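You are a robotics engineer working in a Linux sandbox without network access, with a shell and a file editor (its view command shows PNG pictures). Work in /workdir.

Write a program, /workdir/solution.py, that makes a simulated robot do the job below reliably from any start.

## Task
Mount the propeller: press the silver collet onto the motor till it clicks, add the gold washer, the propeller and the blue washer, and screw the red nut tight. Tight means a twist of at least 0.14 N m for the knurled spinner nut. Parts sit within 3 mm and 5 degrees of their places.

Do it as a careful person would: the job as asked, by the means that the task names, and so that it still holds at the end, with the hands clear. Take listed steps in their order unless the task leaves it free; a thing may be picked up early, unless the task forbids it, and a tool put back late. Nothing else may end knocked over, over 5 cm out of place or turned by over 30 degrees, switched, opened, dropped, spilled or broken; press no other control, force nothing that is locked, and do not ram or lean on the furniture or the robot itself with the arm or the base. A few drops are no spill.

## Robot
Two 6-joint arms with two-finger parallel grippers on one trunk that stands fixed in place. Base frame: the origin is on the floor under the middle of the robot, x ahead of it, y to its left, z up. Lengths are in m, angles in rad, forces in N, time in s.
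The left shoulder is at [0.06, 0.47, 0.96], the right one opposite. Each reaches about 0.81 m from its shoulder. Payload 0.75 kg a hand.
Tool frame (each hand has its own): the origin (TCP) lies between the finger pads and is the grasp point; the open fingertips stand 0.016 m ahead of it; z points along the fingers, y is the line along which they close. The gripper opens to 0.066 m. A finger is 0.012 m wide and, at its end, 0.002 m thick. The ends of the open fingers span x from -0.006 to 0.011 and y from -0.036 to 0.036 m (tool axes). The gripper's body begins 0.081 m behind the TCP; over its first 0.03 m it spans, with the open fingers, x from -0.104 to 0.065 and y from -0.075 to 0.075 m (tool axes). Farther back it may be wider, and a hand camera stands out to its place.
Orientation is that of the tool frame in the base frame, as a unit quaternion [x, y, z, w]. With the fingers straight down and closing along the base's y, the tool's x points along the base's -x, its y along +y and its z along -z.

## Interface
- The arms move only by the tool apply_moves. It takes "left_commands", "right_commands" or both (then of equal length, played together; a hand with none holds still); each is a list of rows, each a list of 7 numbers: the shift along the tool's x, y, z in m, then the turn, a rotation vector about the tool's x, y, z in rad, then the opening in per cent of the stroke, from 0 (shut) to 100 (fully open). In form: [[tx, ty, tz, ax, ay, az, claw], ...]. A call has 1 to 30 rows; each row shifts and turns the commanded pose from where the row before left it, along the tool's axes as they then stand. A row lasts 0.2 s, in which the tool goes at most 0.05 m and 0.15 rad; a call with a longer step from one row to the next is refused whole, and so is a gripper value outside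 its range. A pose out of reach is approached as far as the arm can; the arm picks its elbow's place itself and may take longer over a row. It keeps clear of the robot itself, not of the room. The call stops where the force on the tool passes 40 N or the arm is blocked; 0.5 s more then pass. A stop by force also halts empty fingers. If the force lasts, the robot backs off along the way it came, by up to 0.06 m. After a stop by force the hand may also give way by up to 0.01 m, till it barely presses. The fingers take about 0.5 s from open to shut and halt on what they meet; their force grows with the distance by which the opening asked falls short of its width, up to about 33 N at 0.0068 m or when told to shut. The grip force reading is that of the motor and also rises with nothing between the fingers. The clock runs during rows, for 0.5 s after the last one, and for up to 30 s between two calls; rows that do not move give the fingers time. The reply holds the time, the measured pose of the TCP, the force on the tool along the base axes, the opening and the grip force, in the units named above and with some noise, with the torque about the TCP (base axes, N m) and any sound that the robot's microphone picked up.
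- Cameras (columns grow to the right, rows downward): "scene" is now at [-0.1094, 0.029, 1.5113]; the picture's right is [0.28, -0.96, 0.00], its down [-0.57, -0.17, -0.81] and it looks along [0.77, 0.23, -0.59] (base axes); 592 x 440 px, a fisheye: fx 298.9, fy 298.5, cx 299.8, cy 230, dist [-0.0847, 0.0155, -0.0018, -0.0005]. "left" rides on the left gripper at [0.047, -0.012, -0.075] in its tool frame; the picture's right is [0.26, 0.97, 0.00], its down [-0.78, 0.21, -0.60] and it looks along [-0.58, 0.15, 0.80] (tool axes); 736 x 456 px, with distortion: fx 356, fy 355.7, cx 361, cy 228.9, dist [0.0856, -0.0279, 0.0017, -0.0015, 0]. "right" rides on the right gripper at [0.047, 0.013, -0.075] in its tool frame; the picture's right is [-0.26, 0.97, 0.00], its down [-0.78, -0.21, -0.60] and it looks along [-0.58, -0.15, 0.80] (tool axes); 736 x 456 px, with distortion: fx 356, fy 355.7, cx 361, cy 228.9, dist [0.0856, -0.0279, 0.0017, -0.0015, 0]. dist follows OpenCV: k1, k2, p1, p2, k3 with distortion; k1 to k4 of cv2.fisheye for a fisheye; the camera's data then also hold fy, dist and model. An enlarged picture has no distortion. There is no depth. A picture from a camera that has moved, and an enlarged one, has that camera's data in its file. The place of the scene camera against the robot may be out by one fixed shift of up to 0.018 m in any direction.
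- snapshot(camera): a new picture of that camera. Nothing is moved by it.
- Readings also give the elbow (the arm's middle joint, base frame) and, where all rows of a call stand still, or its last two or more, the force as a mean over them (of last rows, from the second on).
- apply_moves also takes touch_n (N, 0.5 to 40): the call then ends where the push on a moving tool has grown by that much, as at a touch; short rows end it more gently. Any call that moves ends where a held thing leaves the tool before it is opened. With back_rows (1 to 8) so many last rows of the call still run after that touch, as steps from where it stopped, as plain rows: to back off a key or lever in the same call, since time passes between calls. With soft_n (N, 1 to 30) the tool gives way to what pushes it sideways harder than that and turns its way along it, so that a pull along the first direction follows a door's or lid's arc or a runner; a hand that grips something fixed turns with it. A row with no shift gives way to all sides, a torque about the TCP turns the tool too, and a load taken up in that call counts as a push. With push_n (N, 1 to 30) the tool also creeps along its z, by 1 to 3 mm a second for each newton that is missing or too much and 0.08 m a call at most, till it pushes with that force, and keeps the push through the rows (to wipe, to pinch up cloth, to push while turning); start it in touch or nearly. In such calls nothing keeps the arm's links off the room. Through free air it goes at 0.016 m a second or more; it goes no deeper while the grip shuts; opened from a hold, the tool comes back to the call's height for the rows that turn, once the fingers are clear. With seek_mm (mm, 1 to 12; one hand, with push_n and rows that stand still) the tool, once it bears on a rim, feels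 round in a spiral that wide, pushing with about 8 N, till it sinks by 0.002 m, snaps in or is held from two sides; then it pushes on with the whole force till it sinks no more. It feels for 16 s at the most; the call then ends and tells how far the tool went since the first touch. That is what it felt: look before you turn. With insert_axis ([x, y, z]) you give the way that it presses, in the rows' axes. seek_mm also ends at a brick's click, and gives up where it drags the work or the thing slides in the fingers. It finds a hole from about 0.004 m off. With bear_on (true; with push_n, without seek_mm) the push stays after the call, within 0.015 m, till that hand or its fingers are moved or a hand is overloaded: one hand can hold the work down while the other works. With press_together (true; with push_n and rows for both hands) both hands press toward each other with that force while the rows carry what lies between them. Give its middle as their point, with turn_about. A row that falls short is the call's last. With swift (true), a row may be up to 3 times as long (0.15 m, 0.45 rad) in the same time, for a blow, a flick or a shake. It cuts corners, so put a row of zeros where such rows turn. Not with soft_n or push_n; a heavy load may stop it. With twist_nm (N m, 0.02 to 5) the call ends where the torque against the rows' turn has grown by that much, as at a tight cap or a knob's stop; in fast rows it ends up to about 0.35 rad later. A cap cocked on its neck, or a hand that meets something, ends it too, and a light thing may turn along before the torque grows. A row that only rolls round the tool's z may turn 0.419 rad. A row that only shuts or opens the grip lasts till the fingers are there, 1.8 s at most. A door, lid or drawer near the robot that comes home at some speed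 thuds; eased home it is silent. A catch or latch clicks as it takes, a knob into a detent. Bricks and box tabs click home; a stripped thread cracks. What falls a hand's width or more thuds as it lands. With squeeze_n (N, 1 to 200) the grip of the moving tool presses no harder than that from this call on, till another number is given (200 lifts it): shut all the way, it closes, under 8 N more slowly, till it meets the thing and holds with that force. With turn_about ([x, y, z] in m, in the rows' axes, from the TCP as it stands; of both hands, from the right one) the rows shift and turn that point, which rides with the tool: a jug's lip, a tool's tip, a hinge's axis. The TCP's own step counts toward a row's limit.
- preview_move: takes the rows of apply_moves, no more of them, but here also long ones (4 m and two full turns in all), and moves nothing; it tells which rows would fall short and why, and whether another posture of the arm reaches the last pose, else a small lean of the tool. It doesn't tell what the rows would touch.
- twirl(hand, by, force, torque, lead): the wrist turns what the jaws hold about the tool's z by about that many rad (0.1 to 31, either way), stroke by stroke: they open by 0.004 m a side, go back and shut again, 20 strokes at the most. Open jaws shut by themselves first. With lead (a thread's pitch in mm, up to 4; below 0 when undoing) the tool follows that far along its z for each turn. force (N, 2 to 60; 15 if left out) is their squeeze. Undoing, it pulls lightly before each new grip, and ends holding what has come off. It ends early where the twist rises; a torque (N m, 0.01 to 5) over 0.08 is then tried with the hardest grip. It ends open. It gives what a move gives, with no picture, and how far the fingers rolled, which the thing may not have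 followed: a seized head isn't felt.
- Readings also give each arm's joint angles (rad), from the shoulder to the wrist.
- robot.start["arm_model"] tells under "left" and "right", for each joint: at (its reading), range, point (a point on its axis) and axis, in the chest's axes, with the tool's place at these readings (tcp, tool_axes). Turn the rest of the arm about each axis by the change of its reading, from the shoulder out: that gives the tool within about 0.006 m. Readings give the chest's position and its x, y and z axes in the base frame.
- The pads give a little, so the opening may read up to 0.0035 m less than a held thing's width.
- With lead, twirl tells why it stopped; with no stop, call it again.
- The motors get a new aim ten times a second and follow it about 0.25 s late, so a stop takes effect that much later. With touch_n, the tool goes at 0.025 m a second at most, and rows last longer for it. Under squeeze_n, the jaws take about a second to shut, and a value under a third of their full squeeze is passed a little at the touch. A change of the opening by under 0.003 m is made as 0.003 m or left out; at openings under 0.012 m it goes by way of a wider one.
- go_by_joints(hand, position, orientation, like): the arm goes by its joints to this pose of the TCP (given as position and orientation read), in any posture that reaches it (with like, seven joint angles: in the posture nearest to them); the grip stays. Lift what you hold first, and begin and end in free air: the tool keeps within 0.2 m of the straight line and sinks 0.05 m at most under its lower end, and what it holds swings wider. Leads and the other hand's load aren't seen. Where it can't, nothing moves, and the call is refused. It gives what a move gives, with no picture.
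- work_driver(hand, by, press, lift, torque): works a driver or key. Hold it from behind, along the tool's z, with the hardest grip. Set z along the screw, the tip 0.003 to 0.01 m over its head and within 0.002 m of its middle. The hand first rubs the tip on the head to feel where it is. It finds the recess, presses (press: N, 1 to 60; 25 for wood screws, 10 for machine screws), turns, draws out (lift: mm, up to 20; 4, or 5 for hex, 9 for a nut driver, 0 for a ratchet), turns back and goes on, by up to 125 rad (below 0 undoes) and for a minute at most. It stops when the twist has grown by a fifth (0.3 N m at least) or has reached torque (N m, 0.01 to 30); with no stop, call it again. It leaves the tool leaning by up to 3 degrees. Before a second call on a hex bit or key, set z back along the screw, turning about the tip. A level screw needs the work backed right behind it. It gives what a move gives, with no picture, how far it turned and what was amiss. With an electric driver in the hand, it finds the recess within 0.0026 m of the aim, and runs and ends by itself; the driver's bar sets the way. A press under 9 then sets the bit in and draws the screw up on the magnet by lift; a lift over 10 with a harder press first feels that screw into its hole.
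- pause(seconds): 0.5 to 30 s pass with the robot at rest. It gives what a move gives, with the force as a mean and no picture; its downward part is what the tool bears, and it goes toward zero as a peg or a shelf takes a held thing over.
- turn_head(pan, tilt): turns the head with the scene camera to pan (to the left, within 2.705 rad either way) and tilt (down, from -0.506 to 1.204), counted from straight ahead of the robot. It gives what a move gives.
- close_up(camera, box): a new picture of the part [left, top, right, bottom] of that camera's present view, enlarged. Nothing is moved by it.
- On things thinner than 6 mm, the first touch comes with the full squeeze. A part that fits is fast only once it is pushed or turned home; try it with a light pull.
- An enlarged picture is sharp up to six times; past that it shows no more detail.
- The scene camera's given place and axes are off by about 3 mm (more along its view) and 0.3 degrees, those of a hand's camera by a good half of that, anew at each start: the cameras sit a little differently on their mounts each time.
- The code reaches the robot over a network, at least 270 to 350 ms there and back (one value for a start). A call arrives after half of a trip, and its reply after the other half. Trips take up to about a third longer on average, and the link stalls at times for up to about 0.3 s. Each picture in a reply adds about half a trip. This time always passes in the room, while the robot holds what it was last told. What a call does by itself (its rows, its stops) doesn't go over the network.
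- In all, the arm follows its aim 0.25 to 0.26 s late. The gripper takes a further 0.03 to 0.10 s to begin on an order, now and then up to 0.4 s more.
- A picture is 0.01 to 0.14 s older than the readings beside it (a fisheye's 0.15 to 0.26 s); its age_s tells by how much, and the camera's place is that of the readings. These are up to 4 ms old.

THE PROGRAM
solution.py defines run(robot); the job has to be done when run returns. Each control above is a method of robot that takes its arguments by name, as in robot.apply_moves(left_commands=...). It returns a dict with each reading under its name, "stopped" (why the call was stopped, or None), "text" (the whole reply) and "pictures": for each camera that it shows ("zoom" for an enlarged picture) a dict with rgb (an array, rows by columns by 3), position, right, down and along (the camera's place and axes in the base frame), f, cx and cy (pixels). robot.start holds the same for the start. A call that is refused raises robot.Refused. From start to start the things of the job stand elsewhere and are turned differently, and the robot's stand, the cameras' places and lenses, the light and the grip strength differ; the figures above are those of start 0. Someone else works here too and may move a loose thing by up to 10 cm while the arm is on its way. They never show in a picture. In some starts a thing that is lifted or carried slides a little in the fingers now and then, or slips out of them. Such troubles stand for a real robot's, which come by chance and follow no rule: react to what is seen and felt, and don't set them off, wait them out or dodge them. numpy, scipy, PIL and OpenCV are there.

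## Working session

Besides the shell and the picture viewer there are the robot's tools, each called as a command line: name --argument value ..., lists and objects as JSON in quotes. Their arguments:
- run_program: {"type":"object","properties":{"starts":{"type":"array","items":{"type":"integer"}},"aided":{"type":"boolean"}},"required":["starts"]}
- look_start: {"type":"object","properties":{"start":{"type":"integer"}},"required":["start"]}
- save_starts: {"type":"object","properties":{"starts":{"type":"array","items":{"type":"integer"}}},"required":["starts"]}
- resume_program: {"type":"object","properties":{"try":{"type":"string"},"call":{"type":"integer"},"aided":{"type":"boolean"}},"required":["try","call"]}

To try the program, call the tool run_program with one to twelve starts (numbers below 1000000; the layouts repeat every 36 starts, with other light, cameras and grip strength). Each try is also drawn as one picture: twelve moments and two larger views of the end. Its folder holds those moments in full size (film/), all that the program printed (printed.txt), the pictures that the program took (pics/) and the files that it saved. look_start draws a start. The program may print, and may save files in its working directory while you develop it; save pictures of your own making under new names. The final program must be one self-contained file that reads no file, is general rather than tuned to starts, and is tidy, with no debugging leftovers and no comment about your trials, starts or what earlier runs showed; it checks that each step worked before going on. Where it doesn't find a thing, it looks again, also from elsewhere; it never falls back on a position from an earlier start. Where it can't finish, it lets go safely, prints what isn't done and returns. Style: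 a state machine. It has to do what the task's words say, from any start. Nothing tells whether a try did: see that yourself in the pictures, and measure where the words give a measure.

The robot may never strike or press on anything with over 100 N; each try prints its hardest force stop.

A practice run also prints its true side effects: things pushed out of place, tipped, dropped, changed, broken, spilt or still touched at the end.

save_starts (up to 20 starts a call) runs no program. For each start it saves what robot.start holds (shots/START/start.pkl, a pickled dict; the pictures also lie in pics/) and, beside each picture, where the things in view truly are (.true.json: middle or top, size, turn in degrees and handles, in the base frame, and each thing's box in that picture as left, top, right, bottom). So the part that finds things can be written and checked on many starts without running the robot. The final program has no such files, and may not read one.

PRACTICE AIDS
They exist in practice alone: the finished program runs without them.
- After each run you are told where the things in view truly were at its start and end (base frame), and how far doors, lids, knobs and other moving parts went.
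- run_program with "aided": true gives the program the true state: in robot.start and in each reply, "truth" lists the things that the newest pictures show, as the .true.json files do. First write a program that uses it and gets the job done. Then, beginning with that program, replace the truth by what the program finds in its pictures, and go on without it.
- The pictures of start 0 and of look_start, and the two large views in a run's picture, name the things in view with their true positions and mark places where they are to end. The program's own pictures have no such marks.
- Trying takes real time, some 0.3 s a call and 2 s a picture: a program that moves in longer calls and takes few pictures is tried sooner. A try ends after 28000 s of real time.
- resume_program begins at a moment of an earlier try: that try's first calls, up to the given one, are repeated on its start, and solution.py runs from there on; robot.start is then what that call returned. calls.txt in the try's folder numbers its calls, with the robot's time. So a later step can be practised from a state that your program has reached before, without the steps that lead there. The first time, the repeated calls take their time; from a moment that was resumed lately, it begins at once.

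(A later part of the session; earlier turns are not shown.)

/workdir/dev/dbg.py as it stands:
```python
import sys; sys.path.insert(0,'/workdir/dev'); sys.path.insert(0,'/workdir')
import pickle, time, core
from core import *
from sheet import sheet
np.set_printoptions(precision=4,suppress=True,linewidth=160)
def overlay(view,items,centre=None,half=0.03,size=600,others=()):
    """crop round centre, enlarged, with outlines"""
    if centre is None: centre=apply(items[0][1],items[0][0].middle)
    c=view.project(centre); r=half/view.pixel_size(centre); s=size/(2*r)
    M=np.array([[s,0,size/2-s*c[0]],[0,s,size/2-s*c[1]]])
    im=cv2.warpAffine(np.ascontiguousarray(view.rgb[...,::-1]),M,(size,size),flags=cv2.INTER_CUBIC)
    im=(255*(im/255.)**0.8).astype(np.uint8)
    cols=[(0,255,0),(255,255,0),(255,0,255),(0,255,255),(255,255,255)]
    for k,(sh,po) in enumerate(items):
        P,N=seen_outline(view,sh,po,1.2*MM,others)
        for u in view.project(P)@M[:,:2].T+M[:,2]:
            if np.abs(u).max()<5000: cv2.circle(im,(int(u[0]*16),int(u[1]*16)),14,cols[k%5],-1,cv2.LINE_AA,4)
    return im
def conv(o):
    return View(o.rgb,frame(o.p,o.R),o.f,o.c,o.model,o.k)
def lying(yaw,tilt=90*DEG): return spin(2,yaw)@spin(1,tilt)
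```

```bash
cd /workdir; cat src/70_plan.py src/65_room.py src/60_eyes.py src/35_parts.py
```

```text
# ---------------------------------------------------------------- planning grasps

AROUND = spin(2, np.arange(0, 360, 10) * DEG)
LIFT = 40 * MM
RELAY_COST = 6.0


@dataclass(frozen=True)
class Grip:
    """The fingers pinch a part at this height on its axis, leaning from that axis by `lean`.
    A shallow grip keeps them back from their usual depth."""

    height: float
    lean: float
    width: float
    cost: float
    shallow: float = 0.0

    @property
    def opening(self):
        return self.width + 12 * MM

    @property
    def mounts(self):
        return abs(self.lean) < 57 * DEG

    @property
    def pose(self):
        """The tool's pose in the part's frame."""
        return frame(self.height * UP) @ spin(1, np.pi - self.lean) @ frame(-PINCH - self.shallow * UP)

    def fits(self, width):
        """Whether fingers that have shut to this width may be holding the part."""
        return 0.5 * self.width < width < self.width + 6 * MM


def grips(leans, *stations):
    """Grips at each of the leans (degrees), for stations of height, width (mm), cost and shallow."""
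    return [Grip(height * MM, lean * DEG, width * MM, cost, sum(shallow) * MM)
            for height, width, cost, *shallow in stations for lean in leans]


STEEP = range(-55, 56, 5)
SIDELONG = [side * lean for side in (-1, 1) for lean in range(60, 141, 10)]
GRIPS = {
    COLLET: grips(STEEP, (13, 12, 0), (13, 12, 2, 2), (26, 7.7, 3, 1.5)) + grips(
        SIDELONG, (13, 12, 0), (13, 12, 1.5, 2), (2.5, 17, 1.5), (26, 7.7, 1, 1.5), (37, 7.7, 2, 2.2)),
    GOLD: grips(STEEP, (8.5, 28, 0), (12, 28, 1)) + grips(SIDELONG, (6.5, 28, 0)),
    PROPELLER: grips(STEEP, (9, 22, 0)),
    BLUE: grips(STEEP, (4, 24, 0), (7, 24, 2)),
    NUT: grips(STEEP, (8.5, 30, 0), (12, 30, 1)) + grips(SIDELONG, (8, 30, 0)),
}


@dataclass
class Plan:
    """How a part that rests at `origin` is grasped, and where it is set down first, if at all."""

    cost: float
    arm: Arm = None
    grip: Grip = None
    grasp: np.ndarray = None
    origin: np.ndarray = None
    relay: np.ndarray = None


def strain(arm, tools):
    """The cost of coming near the joints' limits at these poses; infinite beyond them."""
    room = arm.model.room(arm.model.angles(tools))
    return np.where(room > 0, 1.5 * np.maximum(1 - room / 0.3, 0) ** 2, np.inf)


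def tightness(gap):
    """The cost of passing something so closely."""
    return np.where(gap > -3 * MM, np.maximum(2 - gap / (3 * MM), 0) ** 2 + 10 * (gap < 0.5 * MM), np.inf)


def cheapest(costs, surcharge, limit=2000):
    """The least of cost plus surcharge, and its index; surcharges are worked out only as needed."""
    best, choice = np.inf, None
    for flat in np.argsort(costs, axis=None)[:limit]:
        index = np.unravel_index(flat, costs.shape)
        if costs[index] >= best:
            break
        total = costs[index] + surcharge(*index)
        if total < best:
            best, choice = total, index
    return best, choice


def levelled(pose):
    """The same pose of a turned part, with its y axis level if it lies on its side."""
    if not lies_down(pose):
        return pose
    y = unit(np.cross(UP, pose[:3, 2]))
    return frame(pose[:3, 3], np.array([np.cross(y, pose[:3, 2]), y, pose[:3, 2]]).T)


def way_out(pose, room):
    """The shift that lifts a part clear: upward, and away from the motor if that is near."""
    away = (pose[:3, 3] - room.motor) * (1, 1, 0)
    return LIFT * unit(UP + 0.5 * unit(away) * (15 * MM < norm(away) < 65 * MM))


class Planner:
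    """Chooses how one part gets from where it lies to its seat on the motor.

    It shuns tool poses like those at which a pick has failed.
    """

    def __init__(self, arms, shape, seat, rise, room, head, failures):
        self.arms, self.shape, self.room, self.head = arms, shape, room, head
        self.seat, self.rise, self.failures = seat, rise, failures
        self.grips = GRIPS[shape]
        self.openings = np.array([grip.opening for grip in self.grips])
        self.own_costs = np.array([grip.cost for grip in self.grips])
        self.mount_costs = np.array([[self.mounting(arm, grip.pose).min() if grip.mounts else np.inf
                                      for grip in self.grips] for arm in arms])

    def mounting(self, arm, grasp):
        """The cost of seating the part with this grasp, for each way round the motor."""
        tools = self.seat @ AROUND @ grasp
        cost = (strain(arm, tools) + strain(arm, shifted(tools, self.rise * UP))) / 2
        if self.shape is NUT:
            onward = [np.roll(cost, k) for k in range(1, 10)]
            cost = np.mean(onward[:3], 0) / 2 + np.minimum(onward, 3).mean(0) / 2 + cost / 2
        sight = self.seat[:3, 3] + FAR_SIGHT_LINE[:, 0] * unit(self.head - self.seat[:3, 3])
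        hidden = body_gap(in_frames(tools, sight)).min(-1) < 8 * MM
        slant = angle_between((grasp @ arm.model.mount)[:3, 2], -UP)
        return cost + (slant / (60 * DEG)) ** 2 * (0.5 + hidden) + 0.3 * hidden

    def grasps(self, pose):
        """The tool's poses in the part's frame, by grip and by turn about the part's axis."""
        if self.shape is PROPELLER or lies_down(pose):
            offsets = np.array([0, -10, 10, -22, 22, -35, 35] * 2)
            turns, costs = spin(2, (offsets + np.repeat([0, 180], 7)) * DEG), (offsets / 25) ** 2
        else:
            turns, costs = AROUND, np.zeros(len(AROUND))
        return turns @ np.array([grip.pose for grip in self.grips])[:, None], costs

    def holding(self, pose):
        """The cost of holding the part where it rests, by arm, grip and turn, were nothing near."""
        grasps, costs = self.grasps(pose)
        tools = pose @ grasps
        lifted = shifted(tools, way_out(pose, self.room))
        low = np.array([self.room.above_bench(t, opening) for t, opening in zip(tools, self.openings)])
        costs = costs + tightness(low) + self.own_costs[:, None]
        for failed in self.failures:
            offset = inverse(failed) @ tools
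            similar = np.trace(offset[..., :3, :3], axis1=-2, axis2=-1) > 1 + 2 * np.cos(20 * DEG)
            costs = costs + 2 * (similar & (norm(offset[..., :3, 3]) < 15 * MM))
        return np.array([costs + (strain(arm, tools) + strain(arm, lifted)) / 2 for arm in self.arms])

    def crowding(self, pose, arm, grip, grasp):
        """What things nearby add to that cost."""
        tool = pose @ grasp
        tools = shifted(tool, np.outer([0, 0.3, 1], way_out(pose, self.room)))
        gap = self.room.clearance(arm, arm.model.angles(tools), grip.width, grip.opening).min()
        return tightness(gap) - tightness(self.room.above_bench(tool, grip.opening))

    def pick(self, pose, onward):
        """The best grasp of the resting part, given the cost of going on with each arm and grip."""
        grasps = self.grasps(pose)[0]
        cost, index = cheapest(self.holding(pose) + onward[..., None], lambda a, g, t: self.crowding(
            pose, self.arms[a], self.grips[g], grasps[g, t]))
        if index is None:
            return Plan(np.inf)
        return Plan(cost, self.arms[index[0]], self.grips[index[1]], grasps[index[1:]], pose)

    def direct(self, pose):
        poses = [pose]
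        if self.shape is GOLD and lies_down(pose):
            poses.append(pose @ frame(GOLD.height * UP) @ spin(1, np.pi))
        return min((self.pick(p, self.mount_costs) for p in poses), key=lambda plan: plan.cost)

    def by_relay(self, pose, rests):
        """A plan that first moves the part to one of the resting poses."""
        if not rests:
            return Plan(np.inf)
        holds = [self.holding(rest).min(-1) for rest in rests]
        onward = np.array([hold + (hold + self.mount_costs).min() for hold in holds])
        plan = self.pick(pose, onward.min(0))
        if plan.arm is None:
            return plan
        a, g = self.arms.index(plan.arm), self.grips.index(plan.grip)
        only = np.full(self.mount_costs.shape, np.inf)
        only[a, g] = 0
        cost, index = cheapest(onward[:, a, g], lambda r: self.pick(rests[r], only).cost
                               + self.direct(rests[r]).cost - onward[r, a, g], 15)
        if index is None:
            return Plan(np.inf)
        plan.cost += cost - onward[:, a, g].min()
        plan.relay = rests[index[0]]
        return plan

    def landing(self, plan, grasp, rests):
        """The resting pose at which the part, as it is held, is best set down; or None."""
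        if not rests:
            return None
        poses = np.array(rests)[:, None] @ AROUND[::18 if self.shape is PROPELLER else 1]
        tools = poses @ grasp
        low = self.room.above_bench(tools, plan.grip.opening) + 2 * MM
        costs = tightness(low) + strain(plan.arm, tools) + strain(plan.arm, shifted(tools, LIFT * UP))
        _, index = cheapest(costs, lambda r, t: tightness(5 * MM + self.room.clearance(
            plan.arm, plan.arm.model.angles(tools[r, t][None]), plan.grip.width, plan.grip.opening)[0]))
        return None if index is None else poses[index]


def free_rests(top, room, shape):
    """Poses in which the part could be set down on bare bench, well away from everything."""
    spots = room.motor[:2] + grid(np.arange(-0.08, 0.07, 0.02), np.arange(-0.34, 0.35, 0.02))
    spots = np.c_[spots, np.full(len(spots), BENCH_Z)]
    bare = cv2.blur((top.colour("wood") > 0.2).astype(np.float32), (7, 7)) > 0.3
    space = cv2.distanceTransform(bare.astype(np.uint8), cv2.DIST_L2, 3) * MM
    gaps = np.minimum(look_up(top, space, spots)[0],
                      cdist(spots[:, :2], room.points[::3, :2]).min(1))
    away = norm(spots - room.motor)
    merit = np.minimum(gaps, 0.07) - 0.2 * np.abs(away - 0.2) - (away < 0.15) - (gaps < 0.035)
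    rests = []
    for _ in range(5):
        if merit.max() < -0.5:
            break
        spot = spots[merit.argmax()]
        merit[norm(spots - spot) < 0.06] = -1
        rests += [shifted(pose, spot) for pose in RESTING[shape][::10 if shape is PROPELLER else 2]
                  if look_up(top, space, apply(pose, bulk(shape)), spot[None]).min() > 8 * MM]
    return rests


def viewpoint(arms, room, point, seen_from):
    """An arm and joint angles for a close look at the point, from another side than before."""
    leans = spin(1, np.pi - np.arange(-60, 21, 10) * DEG)
    tools, costs = [], []
    for arm in arms:
        ahead = apply(arm.model.mount, 0.19 * UP)
        tools.append(frame(point) @ AROUND[::2, None] @ leans @ frame(-ahead))
        towards = (tools[-1] @ arm.model.mount)[..., :3, 3] - point
        costs.append(strain(arm, tools[-1]) + (angle_between(towards, UP) / (35 * DEG)) ** 2
                     + np.maximum(2.5 - angle_between(towards, seen_from - point) / (20 * DEG), 0) ** 2
                     + 0.1 * np.abs(arm.model.angles(tools[-1]) - arm.angles).sum(-1) + 0.5 * arm.parked)

    def obstruction(a, *index):
        arm, tool = arms[a], tools[a][index]
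        sight = np.linspace(point, apply(tool, arm.model.mount[:3, 3]), 25)[4:]
        gap = room.clearance(arm, arm.model.angles(tool[None]), 0, FULL_OPENING)[0]
        return tightness(gap - 18 * MM) + max(3 - cdist(sight, room.points).min() / (7 * MM), 0) ** 2

    _, index = cheapest(np.array(costs), obstruction)
    if index is None:
        return None, None
    return arms[index[0]], arms[index[0]].model.angles(tools[index[0]][index[1:]])


# ---------------------------------------------------------------- what is in the way

def box(low, high, step):
    """Points on the top and the sides of a box whose corners are given in mm."""
    points = grid(*(np.linspace(a, b, int((b - a) / step) + 2) for a, b in zip(low, high)))
    return points[(points == high).any(1) | (points[:, :2] == low[:2]).any(1)] * MM


STAND = np.vstack([
    box((-42, -55, 6), (42, 55, 7), 6), box((-20, -20, 12), (20, 20, 60), 6),
    box((20, -20, 12), (38, 20, 50), 7), box((-6, -33, 12), (6, -22, 85), 6),
    box((-3, -41, 74), (3, -33, 80), 6), MOTOR.surface(6 * MM)[0],
    *(box((x - 8, y - 8, 49), (x + 8, y + 8, 56), 8) for x in (-22, 22) for y in (-22, 22))])
PEGS = grid([-27, 27], [-27, 27])
BLOCK = np.vstack([box((-52, -52, 8), (52, 52, 9), 6),
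                   *(box((x - 3, y - 3, 12), (x + 3, y + 3, 25), 6) for x, y in PEGS)])
BLADES = np.array([(side * x, y * half, 6 + side * y * rise)
                   for x, half, rise in zip(range(16, 128, 5), np.interp(range(16, 128, 5), (16, 60, 126), (5, 12, 4)),
                                            np.interp(range(16, 128, 5), (16, 60, 126), (3, 4, 1)))
                   for side in (-1, 1) for y in (-1, 0, 1)]) * MM
# Further back on the bench stand other things: from so far behind the motor, up to so high.
CLUTTER = ((0.13, 0.04), (0.2, 0.1), (0.28, 0.3))


def bulk(shape):
    """Points all over a part."""
    return np.vstack([shape.skin[0], BLADES]) if shape is PROPELLER else shape.skin[0]


def find_block(top, washer):
    """The peg block's pose, given that this washer sits on one of its pegs; else None."""
    poses = (frame((*washer[:2, 3], BENCH_Z)) @ spin(2, np.arange(0, 360, 2) * DEG)
             @ frame((*PEGS[0] * MM, 0)))
    edge = box((-1000, -1000, 0), (1000, 1000, 0), 200)
    edge = edge[np.abs(edge).max(1) == 1]
    dark = np.maximum(top.colour("grey"), top.colour("black"))
    inside, outside = ([look_up(top, dark, apply(pose, edge * half + 10 * MM * UP)).mean()
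                        for pose in poses] for half in (48 * MM, 60 * MM))
    scores = np.subtract(inside, outside)
    return poses[scores.argmax()] if scores.max() > 0.3 else None


class Room:
    """The things on the bench as points, and how well a hand keeps clear of them."""

    BODY_MARGIN = 5 * MM

    def __init__(self, motor, block, things):
        clouds = [apply(motor, STAND), *(apply(pose, bulk(shape)) for shape, pose in things)]
        if block is not None:
            clouds.append(apply(block, BLOCK))
        self.points, self.motor = np.vstack(clouds), motor[:3, 3]

    def above_bench(self, tools, opening):
        """How far the hand, at each of these poses, stays above the bench and its clutter.
        The fingertips need less room than the body, as they may brush the bench."""
        axes, origins = tools[..., :3, :3], tools[..., :3, 3:]
        tips = (axes @ (FINGERTIPS * (1, opening, 1)).T + origins)[..., 2, :] - BENCH_Z
        tips = np.minimum(3 * tips, tips + 3 * MM)
        x, _, z = np.moveaxis(axes @ BODY_CORNERS.T + origins, -2, 0)
        body = z - BENCH_Z
        for behind, height in CLUTTER:
            body = np.minimum(body, np.maximum(self.motor[0] + behind - x, z - BENCH_Z - height))
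        return np.minimum(tips.min(-1), body.min(-1) - self.BODY_MARGIN)

    def clearance(self, arm, angles, shut, opened, load=None):
        """The least gap round the arm, and round the points that it carries, at each posture."""
        tools = arm.model.tool(angles)
        elbows, wrists, _ = links(arm.shoulder, angles + arm.model.errors[:6])
        gaps = self.above_bench(tools, opened)
        for k, (tool, elbow, wrist) in enumerate(zip(tools, elbows, wrists)):
            local = in_frames(tool, self.points)
            high = self.points[self.points[:, 2] > min(wrist[2], elbow[2]) - 0.1] - wrist
            along = np.clip(high @ (elbow - wrist) / FOREARM ** 2, 0, 1)
            gaps[k] = min(gaps[k], finger_gap(local, shut, opened).min(),
                          body_gap(local).min() - self.BODY_MARGIN,
                          norm(high - along[:, None] * (elbow - wrist)).min(initial=1) - 0.055)
            if load is not None:
                gaps[k] = min(gaps[k], cdist(local[::2], load).min(), apply(tool, load)[:, 2].min() - BENCH_Z)
        return gaps

    def route(self, arm, goal, load=None):
        """Waypoints to the goal, with the arm raised on the way as far as is needed."""
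        ends = np.array([arm.angles, goal])
        width = max(arm.width, arm.opening)
        wanted = np.minimum(self.clearance(arm, ends, 0, width, load) - 2 * MM, 30 * MM)
        best = (-np.inf, None)
        for rise in (0.0, 0.12, 0.24, 0.36, 0.5, 0.65):
            heights = forward(arm.shoulder, ends)[:, 2, 3]
            rises = np.maximum(rise - (heights - heights.min()) / 0.5, 0)
            raised = ends - rises[:, None] * np.eye(6)[1]
            count = 2 * arm.rows_for(*raised, 1.0) + 2
            gaps = self.clearance(arm, np.linspace(*raised, count), 0, width, load)
            needed = np.minimum(30 * MM, np.minimum(wanted[0] + 0.1 * np.linspace(0, 1, count) + rises[0],
                                                    wanted[1] + 0.1 * np.linspace(1, 0, count) + rises[1]))
            waypoints = [*raised[rises > 0.01], goal]
            if (gaps >= needed).all():
                return waypoints
            best = max(best, (gaps.min(), waypoints), key=lambda entry: entry[0])
        return best[1]


# ---------------------------------------------------------------- looking

class Eyes:
    """Takes pictures and gives them their true camera poses."""

    TILE = 98

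    def __init__(self, robot):
        self.robot = robot
        robot.turn_head(pan=0.1, tilt=0.85)
        robot.pause(seconds=0.5)
        self.woods, self.corrections = {}, {"scene": np.eye(4)}
        self.wide = self.snapshot("scene")
        self.map = None

    def snapshot(self, camera):
        view = View.of(self.robot.snapshot(camera=camera)["pictures"][camera])
        view.wood = view.find_wood()
        if view.wood is None:
            view.wood = self.woods.get(camera, TYPICAL_WOOD)
        self.woods[camera] = view.wood
        return view

    def close_up(self, camera, wide, centre, size):
        size = np.array(size, float)
        low = np.clip(centre - size / 2, 0, np.array(wide.rgb.shape[1::-1]) - size)
        reply = self.robot.close_up(camera=camera, box=[*low.tolist(), *(low + size).tolist()])
        view = View.of(reply["pictures"]["zoom"])
        view.pose, view.wood = self.corrections[camera] @ view.pose, self.woods[camera]
        return view

    def survey(self):
        """Map the bench anew with the head camera."""
        pixels = self.wide.project(grid([0.22, 0.45, 0.72], [-0.45, 0.05, 0.58], [BENCH_Z]))
        low, high = pixels.min(0) + self.TILE / 2, pixels.max(0) - self.TILE / 2
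        centres = grid(np.linspace(low[0], high[0], 4), np.linspace(low[1], high[1], 2))
        tiles = [self.close_up("scene", self.wide, c, (self.TILE, self.TILE)) for c in centres]
        woods = [w for w in (tile.find_wood() for tile in tiles) if w is not None]
        if woods:
            self.woods["scene"] = np.median(woods, 0)
        for tile in tiles:
            tile.wood = self.woods["scene"]
        self.map = BenchMap(tiles)

    def correct_head(self, step):
        self.corrections["scene"] = nudged(self.map.camera, step) @ inverse(self.map.camera)
        for view in (self.wide, *self.map.tiles):
            view.pose = self.corrections["scene"] @ view.pose
        self.map = BenchMap(self.map.tiles)

    def from_head(self, point, arm=None):
        """An enlarged picture of the point; the given arm's hand may be in the way."""
        view = self.close_up("scene", self.wide, self.wide.project(point), (self.TILE, self.TILE))
        view.hand = arm and (arm.pose, arm.width)
        return view

    def around_hand(self, arm):
        """A picture of the hand camera.  If it shows enough bench, the arm's model learns from it."""
        view = self.snapshot(arm.side)
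        read = view.pose
        arm.angles = solve(arm.shoulder, read @ inverse(arm.model.mount))
        view.pose = arm.model.camera(arm.angles)
        view.placed = bool(self.map.place(view, False) or self.map.place(view, True))
        if view.placed:
            arm.model.learn(arm.angles, view.pose)
        self.corrections[arm.side] = view.pose @ inverse(read)
        view.hand = (arm.pose, arm.width)
        return view

    def from_hand(self, arm, point, breadth=0.11):
        """An enlarged picture of the point, about so wide there."""
        wide = self.around_hand(arm)
        size = np.clip(breadth / wide.pixel_size(point), 150, 600)
        view = self.close_up(arm.side, wide, wide.project(point), (size, 0.62 * size))
        view.hand, view.placed = wide.hand, wide.placed
        return view


def washer(name, colour, bore, radius, height, marks=None):
    corners = [(bore, 0), (radius, 0), (radius, height), (bore, height), (bore, 0)]
    return Shape(name, colour, [(*c, i < 4) for i, c in enumerate(corners)], marks)


COLLET = Shape("silver collet", "shiny", [
    (3.2, 14, 0), (3.2, 0, 1), (8.5, 0, 1), (8.5, 5, 1), (6, 5, 1), (6, 16, 1), (3.85, 18, 0),
    (3.85, 47, 0), (2.9, 48, 1), (0, 48, 0), (0, 14, 0)])
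GOLD = washer("gold washer", "gold", 6.3, 14, 13)
PROPELLER = washer("propeller", "grey", 4.3, 11, 12, {
    "grey": [(x * s, y, 6) for s in (-1, 1) for x in range(25, 96, 10) for y in (-3, 3)],
    "orange": [(x * s, 0, 6) for s in (-1, 1) for x in (110, 114, 118, 122)]})
PEG_SEAT = 19 * MM
BLUE = washer("blue washer", "blue", 4.3, 12, 5)
NUT = Shape("red nut", "red", [
    (4, 14, 0), (4, 0, 1), (15, 0, 1), (15, 14, 1), (14.5, 18, 0), (13.2, 23, 0), (11, 28, 0),
    (8, 33, 0), (4.5, 37, 0), (2, 38.7, 0), (0, 39, 0), (0, 14, 0)])
MOTOR = Shape("motor", "black", [
    (0, 62, 0), (21, 62, 1), (21, 91.3, 0), (20.5, 92, 1), (20.5, 94.3, 1), (9, 100.5, 0),
    (7, 100.5, 1), (7, 102, 1), (3, 102, 0), (3, 117, 1), (2, 118, 1), (0, 118, 0)], {
    "red": [(x, y, 99) for x in (-10, 10) for y in (-10, 10)] + [(-22, y, 58) for y in (-6, 0, 6)],
    "silver": [(x, y, 8) for x in (-35, -15, 5) for y in (-48, -36, 36, 48)]})
```

```bash
cd /workdir; cat dev/rig.py dev/show.py; cat build.py; cat solution.py; ls runs/019_start145 | head -80
```

```text
"""dev instrumentation: traces, overlays, checkpoints"""
import os; os.environ['OMP_NUM_THREADS']=os.environ['OPENBLAS_NUM_THREADS']='1'
import sys; sys.path.insert(0,'/workdir/dev'); sys.path.insert(0,'/workdir')
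import core, pickle, time, copyreg, io, resource, wrap as W
from core import *
from dbg import overlay
np.set_printoptions(precision=1,suppress=True,linewidth=200)
S6=np.array([1e3]*3+[57.3]*3)
NAMES={'collet':COLLET,'drive washer':GOLD,'propeller':PROPELLER,'prop washer':BLUE,'knurled spinner nut':NUT}
SH={s.name:s for s in (*ORDER,MOTOR)}
G={'robot':None,'job':None,'k':0,'depth':0,'pics':True,'truth':{}}
class P(pickle.Pickler):
    def persistent_id(s,o):
        if isinstance(o,Shape): return o.name
        if o is G['robot']: return 'robot'
    def reducer_override(s,o):
        if isinstance(o,View): o.maps={}
        return NotImplemented
class U(pickle.Unpickler):
    def persistent_load(s,i): return G['robot'] if i=='robot' else SH[i]
def restore(path): return U(open(path,'rb')).load()
def desc(shape,pose):
    m=apply(pose,shape.middle); a=pose[:3,2]
    return f"{m[0]*1e3:.1f} {m[1]*1e3:.1f} {(m[2]-BENCH_Z)*1e3:.1f} tilt {np.arccos(np.clip(a[2],-1,1))/DEG:.1f}@{np.arctan2(a[1],a[0])/DEG:.0f}"
def tr(shape):
    for n,t in truth(G['robot'].last).items():
        if NAMES.get(n) is shape: c=np.array(t['centre'])*1e3; return f"T[{c[0]:.0f} {c[1]:.0f} {c[2]-860:.0f} t{t.get('tilt')} y{t.get('yaw',t.get('turn'))}]"
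    return ''
def shot(tag,views,shape,poses,others):
    if not G['pics']: return ''
    ims=[overlay(v,[(shape,p) for p in poses],half=0.036,size=360,others=others) for v in views if v.contains(v.project(apply(poses[0],shape.middle)),0)][-2:]
    if ims: G['k']+=1; cv2.imwrite(f"f{G['k']:03d}_{tag}_{shape.name.split()[0]}.jpg",np.hstack(ims)); return f"f{G['k']:03d}"
    return ''
def unplaced(views): return '' if all(getattr(v,'placed',1) for v in views) else 'UNPLACED'
def FT(a): return f"F {np.array(a.reply[a.side+'_ft_force'])} Tq {np.round(a.reply[a.side+'_wrist_torque'],2).tolist()} w {a.width*1e3:.1f}"+(f" HEARD {a.reply['heard']}" if a.reply.get('heard') else '')
def held():
    j=G['job']
    if j is None or j.grasp is None: return ''
    p=j.held_pose(); d=(p-j.motor)[:3,3]*1e3
    return f"| held {d} tilt {np.arccos(np.clip(p[2,2],-1,1))/DEG:.1f}" if norm(d[:2])<30 else ''
def patch():
    fit0,tri0,inf0,ax0=core.fit,core.triangulate,core.in_fingers,core.on_axis
    def fit(views,shape,pose,spread,others=(),**k):
        f=fit0(views,shape,pose,spread,others,**k); who=sys._getframe(1).f_code.co_name
        if who in('pick','take_stock'):
            print(f"   fit[{who}] {shape.name}: {desc(shape,f.pose)} sup {f.support:.2f} cov {f.coverage:.2f} col {f.colour:.2f} moved",difference(f.pose,pose)*S6,tr(shape),unplaced(views),shot(who,views,shape,[f.pose],others) if who=='pick' else '')
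        return f
    def tri(views,shape,pose,motor,others):
        f=tri0(views,shape,pose,motor,others)
        print(f"   tri {shape.name}: {desc(shape,f.pose)} sc {f.score:.2f}",tr(shape),unplaced(views),shot('tri',views,shape,[f.pose],others))
        return f
    def inf(views,shape,pose,tool,others):
        f=inf0(views,shape,pose,tool,others); d=difference(inverse(tool)@f.pose,inverse(tool)@pose)*S6
        print(f"   in_fingers {shape.name}: {desc(shape,f.pose)} sup {f.support:.2f} cov {f.coverage:.2f} col {f.colour:.2f} moved(tool)",d,tr(shape),unplaced(views),shot('held',views,shape,[f.pose],others))
        return f
    def ax(views,shape,seat,rise,others):
        f=ax0(views,shape,seat,rise,others)
        print(f"   on_axis {shape.name}: {desc(shape,f.pose)} sup {f.support:.2f} cov {f.coverage:.2f} col {f.colour:.2f} off seat",(f.pose-seat)[:3,3]*1e3,tr(shape),unplaced(views),shot('axis',views,shape,[f.pose],others))
        return f
    core.fit,core.triangulate,core.in_fingers,core.on_axis=fit,tri,inf,ax
    learn0=ArmModel.learn
    def learn(s,q,cam):
        d=difference(cam,s.camera(q))*S6; learn0(s,q,cam); print('   learn surprise',d,'rest',s.rest*S6)
    ArmModel.learn=learn
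    def wrapm(name):
        f=getattr(Arm,name)
        def g(s,*a,**k):
            n=G['robot'].n; c=G['robot'].clock; r=f(s,*a,**k); R=G['robot']
            if name in('glide','settle'): print(f"   [{R.n}] {name} x{R.n-n} left",difference(a[0],s.pose)*S6,FT(s),held())
            elif name=='travel': print(f"   [{R.n}] travel {s.side} via {len(a[0])-1} q",np.round(a[0][-1],2).tolist(),'left',(a[0][-1]-s.angles)/DEG,f'w {s.width*1e3:.1f}',s.reply.get('heard',''))
            elif name=='grip': print(f"   [{R.n}] grip {a[0]*1e3:.0f}",FT(s),'ff',s.reply[s.side+'_finger_force'])
            elif name=='push': print(f"   [{R.n}] push {a[0]}",FT(s),held())
            else: print(f"   [{R.n}] seek {R.clock-c:.0f}s",FT(s),held())
            return r
        setattr(Arm,name,g)
    for n in('glide','settle','travel','grip','push','seek'): wrapm(n)
    t0,b0=Wrench.turn,Wrench.back
    def turn(s,nut,*a,**k):
        r=t0(s,nut,*a,**k); o=(s.arm.pose@inverse(s.grasp)-nut)[:3,3]*1e3
        print(f"   [{G['robot'].n}] turn {s.done/DEG:.0f}/{s.sweep/DEG:.0f} off",o,FT(s.arm),tr(NUT)); return r
    def back(s,nut):
        b0(s,nut); print(f"   [{G['robot'].n}] back err",difference(s.arm.pose,nut@s.grasp)*S6,'droop',s.droop*1e3,FT(s.arm),tr(NUT))
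    Wrench.turn,Wrench.back=turn,back
    step0=Job.step
    def step(s,state):
        r=G['robot']; G['job']=s
        print(f"== {state.name} {s.part.name if s.part else ''} call {r.n} clock {r.clock:.0f} cpu {time.process_time():.0f} rss {resource.getrusage(0).ru_maxrss>>10}")
        if state.name in G.get('save',()): P(open(f'ck_{r.n}_{state.name}.pkl','wb')).dump(s)
        nxt=step0(s,state)
        if state.name=='CHOOSE' and s.plan.arm: p=s.plan; print(f"   plan {s.part.name} cost {p.cost:.1f} {p.arm.side} h {p.grip.height*1e3:.1f} lean {p.grip.lean/DEG:.0f} sh {p.grip.shallow*1e3:.1f}",'' if p.relay is None else 'relay '+desc(s.part,p.relay))
        if state.name=='CALIBRATE' and s.motor is not None: print('   motor',s.motor[:3,3]*1e3)
        if state.name=='REACH' and s.wrench: w=s.wrench; print(f"   wrench {w.arm.side} sweep {w.sweep/DEG:.0f} lean {angle_between(w.grasp[:3,2],-UP)/DEG:.0f}")
        return nxt
    Job.step=step
def truth(r):
    T=r.get('truth'); T=T['things'] if isinstance(T,dict) else T
    return {t['name']:t for t in T or []}
def launch(robot,main=None,save=()):
    def go(r):
        G['robot']=r; G['save']=save; patch()
        (main or core.run)(r)
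        print('END clock',r.clock,'cpu',time.process_time())
    W.launch(robot,go)
import sys,re,glob
s=sys.argv[1]; f=sorted(glob.glob(f'/workdir/runs/*_start{s}/out.txt'))[-1]
L=open(f).read().split('\n')
a=sys.argv[2]; b=sys.argv[3] if len(sys.argv)>3 else '99999'; drop=sys.argv[4] if len(sys.argv)>4 else 'learn|take_stock|travel'
on=False
for l in L:
    m=re.match(r'== (\w+) .*call (\d+)',l)
    if m:
        if not on and (m[1]==a or a.isdigit() and int(m[2])>=int(a)): on=True
        elif on and (m[1]==b or b.isdigit() and int(m[2])>int(b)): print(l[:60]); break
    if on and not re.search(drop,l):
        l=re.sub(r' cpu.*','',l); l=re.sub(r'; the commanded pose.*','',l); l=re.sub(r'\s+',' ',l).replace('[ ','[').replace(' ]',']').replace('stopped in ','')
        print(l[:190])
import glob,sys
src=''.join(open(f).read() for f in sorted(glob.glob('/workdir/src/*.py')))
open('/workdir/dev/core.py','w').write(src)
if len(sys.argv)>1: open('/workdir/solution.py','w').write(src)
import sys; sys.path.insert(0,'/workdir/dev')
import rig
def run(robot):
    rig.launch(robot, save=('CHOOSE','SEAT','REACH','TIGHTEN'))
calls.pkl
calls.txt
ck_121_CHOOSE.pkl
ck_140_SEAT.pkl
ck_162_CHOOSE.pkl
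ck_177_SEAT.pkl
ck_194_CHOOSE.pkl
ck_205_SEAT.pkl
ck_221_CHOOSE.pkl
ck_237_SEAT.pkl
ck_257_CHOOSE.pkl
ck_270_SEAT.pkl
ck_302_CHOOSE.pkl
ck_316_CHOOSE.pkl
ck_349_CHOOSE.pkl
ck_363_CHOOSE.pkl
ck_377_CHOOSE.pkl
ck_391_CHOOSE.pkl
ck_405_CHOOSE.pkl
ck_419_CHOOSE.pkl
ck_433_CHOOSE.pkl
ck_447_CHOOSE.pkl
ck_461_CHOOSE.pkl
ck_475_CHOOSE.pkl
ck_489_CHOOSE.pkl
ck_503_CHOOSE.pkl
ck_53_CHOOSE.pkl
ck_85_CHOOSE.pkl
f001_tri_silver.jpg
f002_tri_gold.jpg
f003_tri_propeller.jpg
f004_tri_blue.jpg
f005_tri_red.jpg
f006_pick_silver.jpg
f007_axis_silver.jpg
f008_tri_silver.jpg
f009_pick_silver.jpg
f010_axis_silver.jpg
f011_axis_silver.jpg
f012_tri_silver.jpg
f013_pick_silver.jpg
f014_held_silver.jpg
f015_axis_silver.jpg
f016_pick_gold.jpg
f017_held_gold.jpg
f018_axis_gold.jpg
f019_pick_propeller.jpg
f020_held_propeller.jpg
f021_axis_propeller.jpg
f022_pick_blue.jpg
f023_held_blue.jpg
f024_axis_blue.jpg
f025_pick_red.jpg
f026_held_red.jpg
f027_held_red.jpg
f028_tri_red.jpg
f029_tri_red.jpg
f030_pick_red.jpg
f031_held_red.jpg
f032_tri_red.jpg
f033_tri_red.jpg
f034_tri_red.jpg
f035_tri_red.jpg
f036_tri_red.jpg
f037_tri_red.jpg
f038_tri_red.jpg
f039_tri_red.jpg
f040_tri_red.jpg
f041_tri_red.jpg
f042_tri_red.jpg
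f043_tri_red.jpg
film
film.png
out.txt
pics
printed.txt
solution.py
```

```bash
cd /workdir; python3 dev/show.py 145 257 365
```

```text
== INSPECT blue washer call 257 clock 693
== CHOOSE blue washer call 257 clock 693
 plan red nut cost 5.4 right h 8.5 lean 55 sh 0.0 
== PICK red nut call 257 clock 693
 fit[pick] red nut: 370.5 -34.7 16.6 tilt 90.0@-50 sup 0.42 cov 1.00 col 1.00 moved [0.2 -0. 1.6 0.3 0.2 0.2] T[372 -36 15 t90 y-50.0] f025
 [262] glide x1 left [0.3 -0.1 2.8 0.4 0.2 0.] F [0.6 1. 2.] Tq [-0.1, 0.1, 0.1] w 41.6 
 [262] settle x0 left [0.3 -0.1 2.8 0.4 0.2 0.] F [0.6 1. 2.] Tq [-0.1, 0.1, 0.1] w 41.6 
 [263] glide x1 left [-0.5 -0.5 0. 0.1 -0.2 0.2] F [0.1 0.9 2.6] Tq [-0.11, 0.06, 0.1] w 41.6 
 [263] settle x0 left [-0.5 -0.5 -1. 0.1 -0.2 0.2] F [0.1 0.9 2.6] Tq [-0.11, 0.06, 0.1] w 41.6 
 [264] grip 0 F [-0.6 -3. 4.2] Tq [-0.1, -0.01, 0.02] w 29.1 ff 25.2
 [265] glide x1 left [0.2 0.2 3.3 0.3 -0.2 0.] F [0.2 0.7 -1.7] Tq [0.07, -0.07, -0.15] w 29.1 
== ALIGN red nut call 265 clock 722
 in_fingers red nut: 502.3 106.2 189.5 tilt 0.4@163 sup 0.39 cov 1.00 col 0.99 moved(tool) [-0.2 -0.4 -0.2 0.1 -0.2 -0.1] T[505 105 188 t1 y-111.0] UNPLACED f026
== SEAT red nut call 270 clock 733
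 [271] glide x1 left [0.4 1.1 7.1 0.7 -0.2 -0.1] F [9. 9.9 0.5] Tq [-0.09, 0.05, 0.06] w 29.1 | held [-0.4 -1.3 150.8] tilt 0.7
 [272] settle x1 left [-0.7 0.2 -1.3 -0.2 0.1 0.5] F [3.2 2.4 -1.2] Tq [-0.05, -0.03, 0.01] w 29.1 | held [0.8 -0.1 158.3] tilt 0.2
 [273] STOP row 2 (right hand): it sank and bears again, or is held from two sides
 [273] seek 8s F [-4. -4. -2.3] Tq [0.19, -0.14, -0.1] w 29.1 | held [-0.4 -0.6 145.6] tilt 4.8
== ENGAGE red nut call 273 clock 749
 [276] push 6 F [2. 2.8 -1.8] Tq [-0.15, 0.07, 0.05] w 29.1 | held [-0.3 -0.4 155.] tilt 1.1
 [277] push 0 F [-1.6 -2.3 -1.4] Tq [0.09, -0.04, -0.04] w 29.1 | held [-0.9 -0.7 155.2] tilt 1.0
 [278] glide x1 left [0.8 0.1 1.1 0.2 -0. -0.3] F [-7.4 -6.9 -2.4] Tq [0.1, -0.04, -0.06] w 29.1 | held [-1.8 -0.8 160.9] tilt 0.8
== ALIGN red nut call 278 clock 757
== SET_DOWN red nut call 278 clock 757
 in_fingers red nut: 564.4 -96.9 49.9 tilt 90.7@-83 sup 0.31 cov 1.00 col 1.00 moved(tool) [-1.7 -0.2 0.8 -0. 1.1 0.] T[565 -97 50 t90 y-172.0] f027
 [284] glide x1 left [0.2 1.3 -0.5 -0.3 -0.2 -0.2] F [1.3 0.4 1.9] Tq [-0.09, 0.07, 0.13] w 28.6 
 [285] glide x1 left [0.7 -1.2 -1. -0. 0.2 -0.1] F [0.8 -0.7 3.2] Tq [-0.03, 0.09, 0.11] w 28.6 
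 [286] push -3 F [2.8 1.8 7.3] Tq [0.05, 0.02, 0.07] w 28.6 
 [287] grip 42 F [2.5 0.8 5.9] Tq [0.11, 0.18, 0.05] w 40.8 ff 0.0
== SURVEY red nut call 288 clock 783
== INSPECT red nut call 298 clock 792
 tri red nut: 560.5 -95.2 13.7 tilt 104.5@-82 sc 0.50 T[562 -96 14 t104 y-142.0] f028
== CHOOSE red nut call 302 clock 814
== SURVEY red nut call 302 clock 814
== INSPECT red nut call 312 clock 831
 tri red nut: 560.7 -95.5 13.6 tilt 103.3@-82 sc 0.44 T[562 -96 14 t104 y-142.0] f029
== CHOOSE red nut call 316 clock 852
 plan red nut cost 5.3 right h 8.5 lean -55 sh 0.0 relay 503.5 -153.2 15.0 tilt 90.0@180
== PICK red nut call 316 clock 852
 fit[pick] red nut: 560.6 -97.0 14.2 tilt 104.3@-82 sup 0.48 cov 1.00 col 0.80 moved [-0.1 -1.5 1. 1. 0.2 -0.1] T[562 -96 14 t104 y-142.0] f030
 [321] glide x1 left [-1.7 -0.2 -0.4 0.1 0.2 -0.1] F [1. 0.5 1.5] Tq [-0.02, 0.08, 0.15] w 41.6 
 [322] settle x1 left [1.3 0.2 3. -0. -0.6 -0.2] F [3.3 0.8 0.5] Tq [-0.04, -0.1, -0.02] w 41.6 
 [323] glide x1 left [-0.1 0.7 1.5 0.1 -0. -0.] F [1.2 0.8 2.] Tq [-0.08, 0.04, 0.1] w 41.6 
 [323] settle x0 left [-0.1 0.7 0.5 0.1 -0. -0.] F [1.2 0.8 2.] Tq [-0.08, 0.04, 0.1] w 41.6 
 [324] grip 0 F [-0.9 -0.9 1.8] Tq [-0.02, 0.02, 0.07] w 28.6 ff 24.8
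 [325] glide x1 left [0.6 -0.4 5.6 0.3 -0.4 0.2] F [1.4 1.2 -3.1] Tq [0.05, -0.07, -0.11] w 28.6 
== SET_DOWN red nut call 325 clock 880
 in_fingers red nut: 504.1 -153.5 57.4 tilt 89.6@180 sup 0.44 cov 1.00 col 0.70 moved(tool) [0.6 -0.3 -0.1 0. 0.4 0.] T[507 -155 56 t90 y90.0] f031
 [331] glide x1 left [0.2 -0.9 -0.9 -0.2 -0. 0.2] F [0.9 0.7 1.9] Tq [-0.05, 0.09, -0.1] w 28.6 
 [332] glide x1 left [-0.6 -1. -1.7 -0.3 0.4 -0.2] F [-0.9 0.2 3.9] Tq [-0.1, 0.09, -0.1] w 28.6 
 [333] push -3 F [-0.4 -0.5 4.9] Tq [0.19, -0.09, 0.08] w 28.6 
 [334] grip 42 F [0.4 0.6 1.8] Tq [0.02, -0.03, 0.04] w 41.6 ff 0.0
== SURVEY red nut call 335 clock 904
== INSPECT red nut call 345 clock 913
 tri red nut: 502.6 -151.9 13.7 tilt 105.0@-177 sc 0.41 T[504 -153 14 t104 y121.0] f032
== CHOOSE red nut call 349 clock 932
== SURVEY red nut call 349 clock 932
== INSPECT red nut call 359 clock 947
 tri red nut: 502.6 -151.9 13.6 tilt 104.9@-177 sc 0.39 T[504 -153 14 t104 y121.0] f033
== CHOOSE red nut call 363 clock 966
== SURVEY red nut call 363 clock 966
== INSPECT red nut call 373 clock 981 cpu 159 rss 302
```

```bash
cd /workdir; python3 dev/show.py 145 53 140
```

```text
== CHOOSE call 53 clock 159
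 plan silver collet cost 2.1 right h 13.0 lean -100 sh 0.0 relay 423.5 -173.2 6.0 tilt 96.0@180
== PICK silver collet call 53 clock 159
 fit[pick] silver collet: 490.0 -127.6 5.3 tilt 95.1@-16 sup 0.27 cov 0.95 col 0.67 moved [0. -0. -1.3 -0.3 -0.9 -0.1] T[491 -128 6 t96 y-92.0] f006
 [60] glide x1 left [-2.3 -1. -1.6 -0.5 0.3 0.1] F [0. 0.9 2.] Tq [-0.07, 0.11, 0.01] w 24.4 
 [61] settle x1 left [1.1 0.2 0.8 0.3 -0.2 0.2] F [0.6 0. 0.1] Tq [0.11, -0.03, 0.02] w 24.4 
 [62] glide x1 left [0.5 1.2 1. 0.2 -0.1 0.] F [0.3 0.5 0.5] Tq [-0.1, 0.1, 0.0] w 24.4 
 [63] settle x1 left [-0. -0.2 -1. -0.2 0.1 0.] F [-5.7 -2.6 0.3] Tq [0.04, -0.05, 0.02] w 24.4 
 [64] grip 0 F [-3.9 -3.6 -0.8] Tq [0.04, -0.01, 0.01] w 13.5 ff 24.9
 [65] glide x1 left [0.4 -0.4 1.8 0. -0.1 -0.1] F [0.4 1.1 -3.] Tq [0.04, -0.11, 0.0] w 13.5 
== SET_DOWN silver collet call 65 clock 201
 [66] STOP row 23 (right hand): the held thing left the tool
SET_DOWN was interrupted: row 23 (right hand): the held thing left the tool
== RECOVER silver collet call 66 clock 207
 [67] grip 0 F [-3.4 -2.5 -0.3] Tq [0.13, -0.09, -0.05] w 0.0 ff 17.6
 [68] grip 12 F [-1.3 -1. -0.7] Tq [-0.05, -0.04, 0.01] w 12.0 ff 0.0
== CHECK silver collet call 70 clock 213
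 on_axis silver collet: 503.5 107.7 140.2 tilt 1.7@157 sup 0.05 cov 0.51 col 0.24 off seat [0.6 0.6 14.2] T[479 -160 6 t96 y-27.0] f007
== SURVEY silver collet call 73 clock 221
== INSPECT silver collet call 81 clock 221
 tri silver collet: 477.1 -158.9 6.2 tilt 96.2@-119 sc 0.28 T[479 -160 6 t96 y-27.0] f008
== CHOOSE silver collet call 85 clock 244
 plan silver collet cost 1.4 right h 13.0 lean -55 sh 0.0 
== PICK silver collet call 85 clock 244
 fit[pick] silver collet: 477.2 -159.1 5.8 tilt 96.3@-119 sup 0.38 cov 0.99 col 0.73 moved [-0.1 -0.1 -0.4 0.1 -0.1 0.5] T[479 -160 6 t96 y-27.0] f009
 [90] glide x1 left [0.3 -0.8 -1.2 -0.2 0.1 -0.1] F [0. 0.2 1.2] Tq [0.0, 0.1, 0.09] w 23.7 
 [90] settle x0 left [0.3 -0.8 -1.2 -0.2 0.1 -0.1] F [0. 0.2 1.2] Tq [0.0, 0.1, 0.09] w 23.7 
 [91] glide x1 left [0.2 0.3 -0.4 -0.4 0.1 -0.3] F [0.4 0.2 3.4] Tq [-0.03, 0.13, 0.15] w 23.7 
 [96] settle x5 left [-0.8 -0.2 -1.2 -0.2 0. 0.3] F [-2.4 -3.3 11.2] Tq [0.04, 0.23, 0.18] w 23.9 
 [97] grip 0 F [-0.8 -0.7 8.4] Tq [0.1, 0.08, 0.02] w 14.6 ff 25.3
 [98] STOP row 9 (right hand): the held thing left the tool
PICK was interrupted: row 9 (right hand): the held thing left the tool
== RECOVER silver collet call 98 clock 276
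 [99] grip 12 F [-1.5 -0.5 -0.5] Tq [0.04, -0.1, -0.08] w 12.0 ff 0.1
== CHECK silver collet call 101 clock 281
 on_axis silver collet: 503.5 107.6 128.0 tilt 1.3@51 sup 0.05 cov 0.63 col 0.16 off seat [-0.4 0.3 2.] T[498 -157 6 t96 y131.0] f010
 on_axis silver collet: 504.4 106.7 126.7 tilt 2.1@134 sup 0.11 cov 0.55 col 0.06 off seat [1.5 -0.8 0.7] T[498 -157 6 t96 y131.0] f011
== SURVEY silver collet call 107 clock 299
== INSPECT silver collet call 117 clock 312
 tri silver collet: 496.4 -156.0 6.2 tilt 96.1@-137 sc 0.27 T[498 -157 6 t96 y131.0] f012
== CHOOSE silver collet call 121 clock 334
 plan silver collet cost 4.5 right h 13.0 lean 55 sh 2.0 
== PICK silver collet call 121 clock 334
 fit[pick] silver collet: 497.2 -156.7 5.4 tilt 97.1@-137 sup 0.33 cov 0.98 col 0.76 moved [0.7 -0.8 -0.4 0.7 -0.7 -0.1] T[498 -157 6 t96 y131.0] f013
 [127] glide x1 left [-0.8 -0.5 -1.1 -0.2 -0.1 0.1] F [0.7 -0.3 1.] Tq [-0.04, 0.08, 0.15] w 24.4 
 [127] settle x0 left [-0.8 -0.5 -1.1 -0.2 -0.1 0.1] F [0.7 -0.3 1.] Tq [-0.04, 0.08, 0.15] w 24.4 
 [128] glide x1 left [-0.1 0.1 -0.5 -0. 0.1 0.] F [-0.3 -1.4 5.3] Tq [-0.07, 0.04, 0.07] w 24.2 
 [133] settle x5 left [-0.9 -0.5 -1.4 -0.1 0.2 0.1] F [1.6 -0.2 8.1] Tq [-0.01, -0.04, 0.11] w 24.2 
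 [134] grip 0 F [2.1 0.7 5.4] Tq [0.05, -0.01, 0.1] w 10.9 ff 24.8
 [135] glide x1 left [1.8 -0.7 2.3 0.2 -0.1 -0.1] F [1. 0. -4.5] Tq [-0.02, -0.07, -0.07] w 10.7 
== ALIGN silver collet call 135 clock 376
 in_fingers silver collet: 506.2 107.4 164.5 tilt 0.9@-4 sup 0.29 cov 0.98 col 0.78 moved(tool) [-1.8 -0.3 1.5 -0.4 -0.3 0.6] T[507 106 163 t1 y7.0] f014
== SEAT silver collet call 140 clock 389
 [141] glide x1 left [-0.7 0.6 6.4 0.4 -0.2 -0.1] F [8.2 8.7 0.4] Tq [-0.1, 0.04, 0.07] w 10.7 | held [0.6 -0.7 119.6] tilt 0.4
 [142] settle x1 left [0.1 -0.2 2.2 -0.1 -0.2 0.] F [1.3 1.6 -3.] Tq [-0.03, -0.07, 0.01] w 10.7 | held [-0.1 0.2 122.8] tilt 0.3
 [143] STOP row 2 (right hand): it sank and bears again, or is held from two sides
 [143] seek 10s F [-5.2 -3.9 -1.] Tq [0.09, -0.03, -0.08] w 10.7 | held [1. -0.1 104.5] tilt 2.9
== PRESS silver collet call 143 clock 405 cpu 77 rss 297
```

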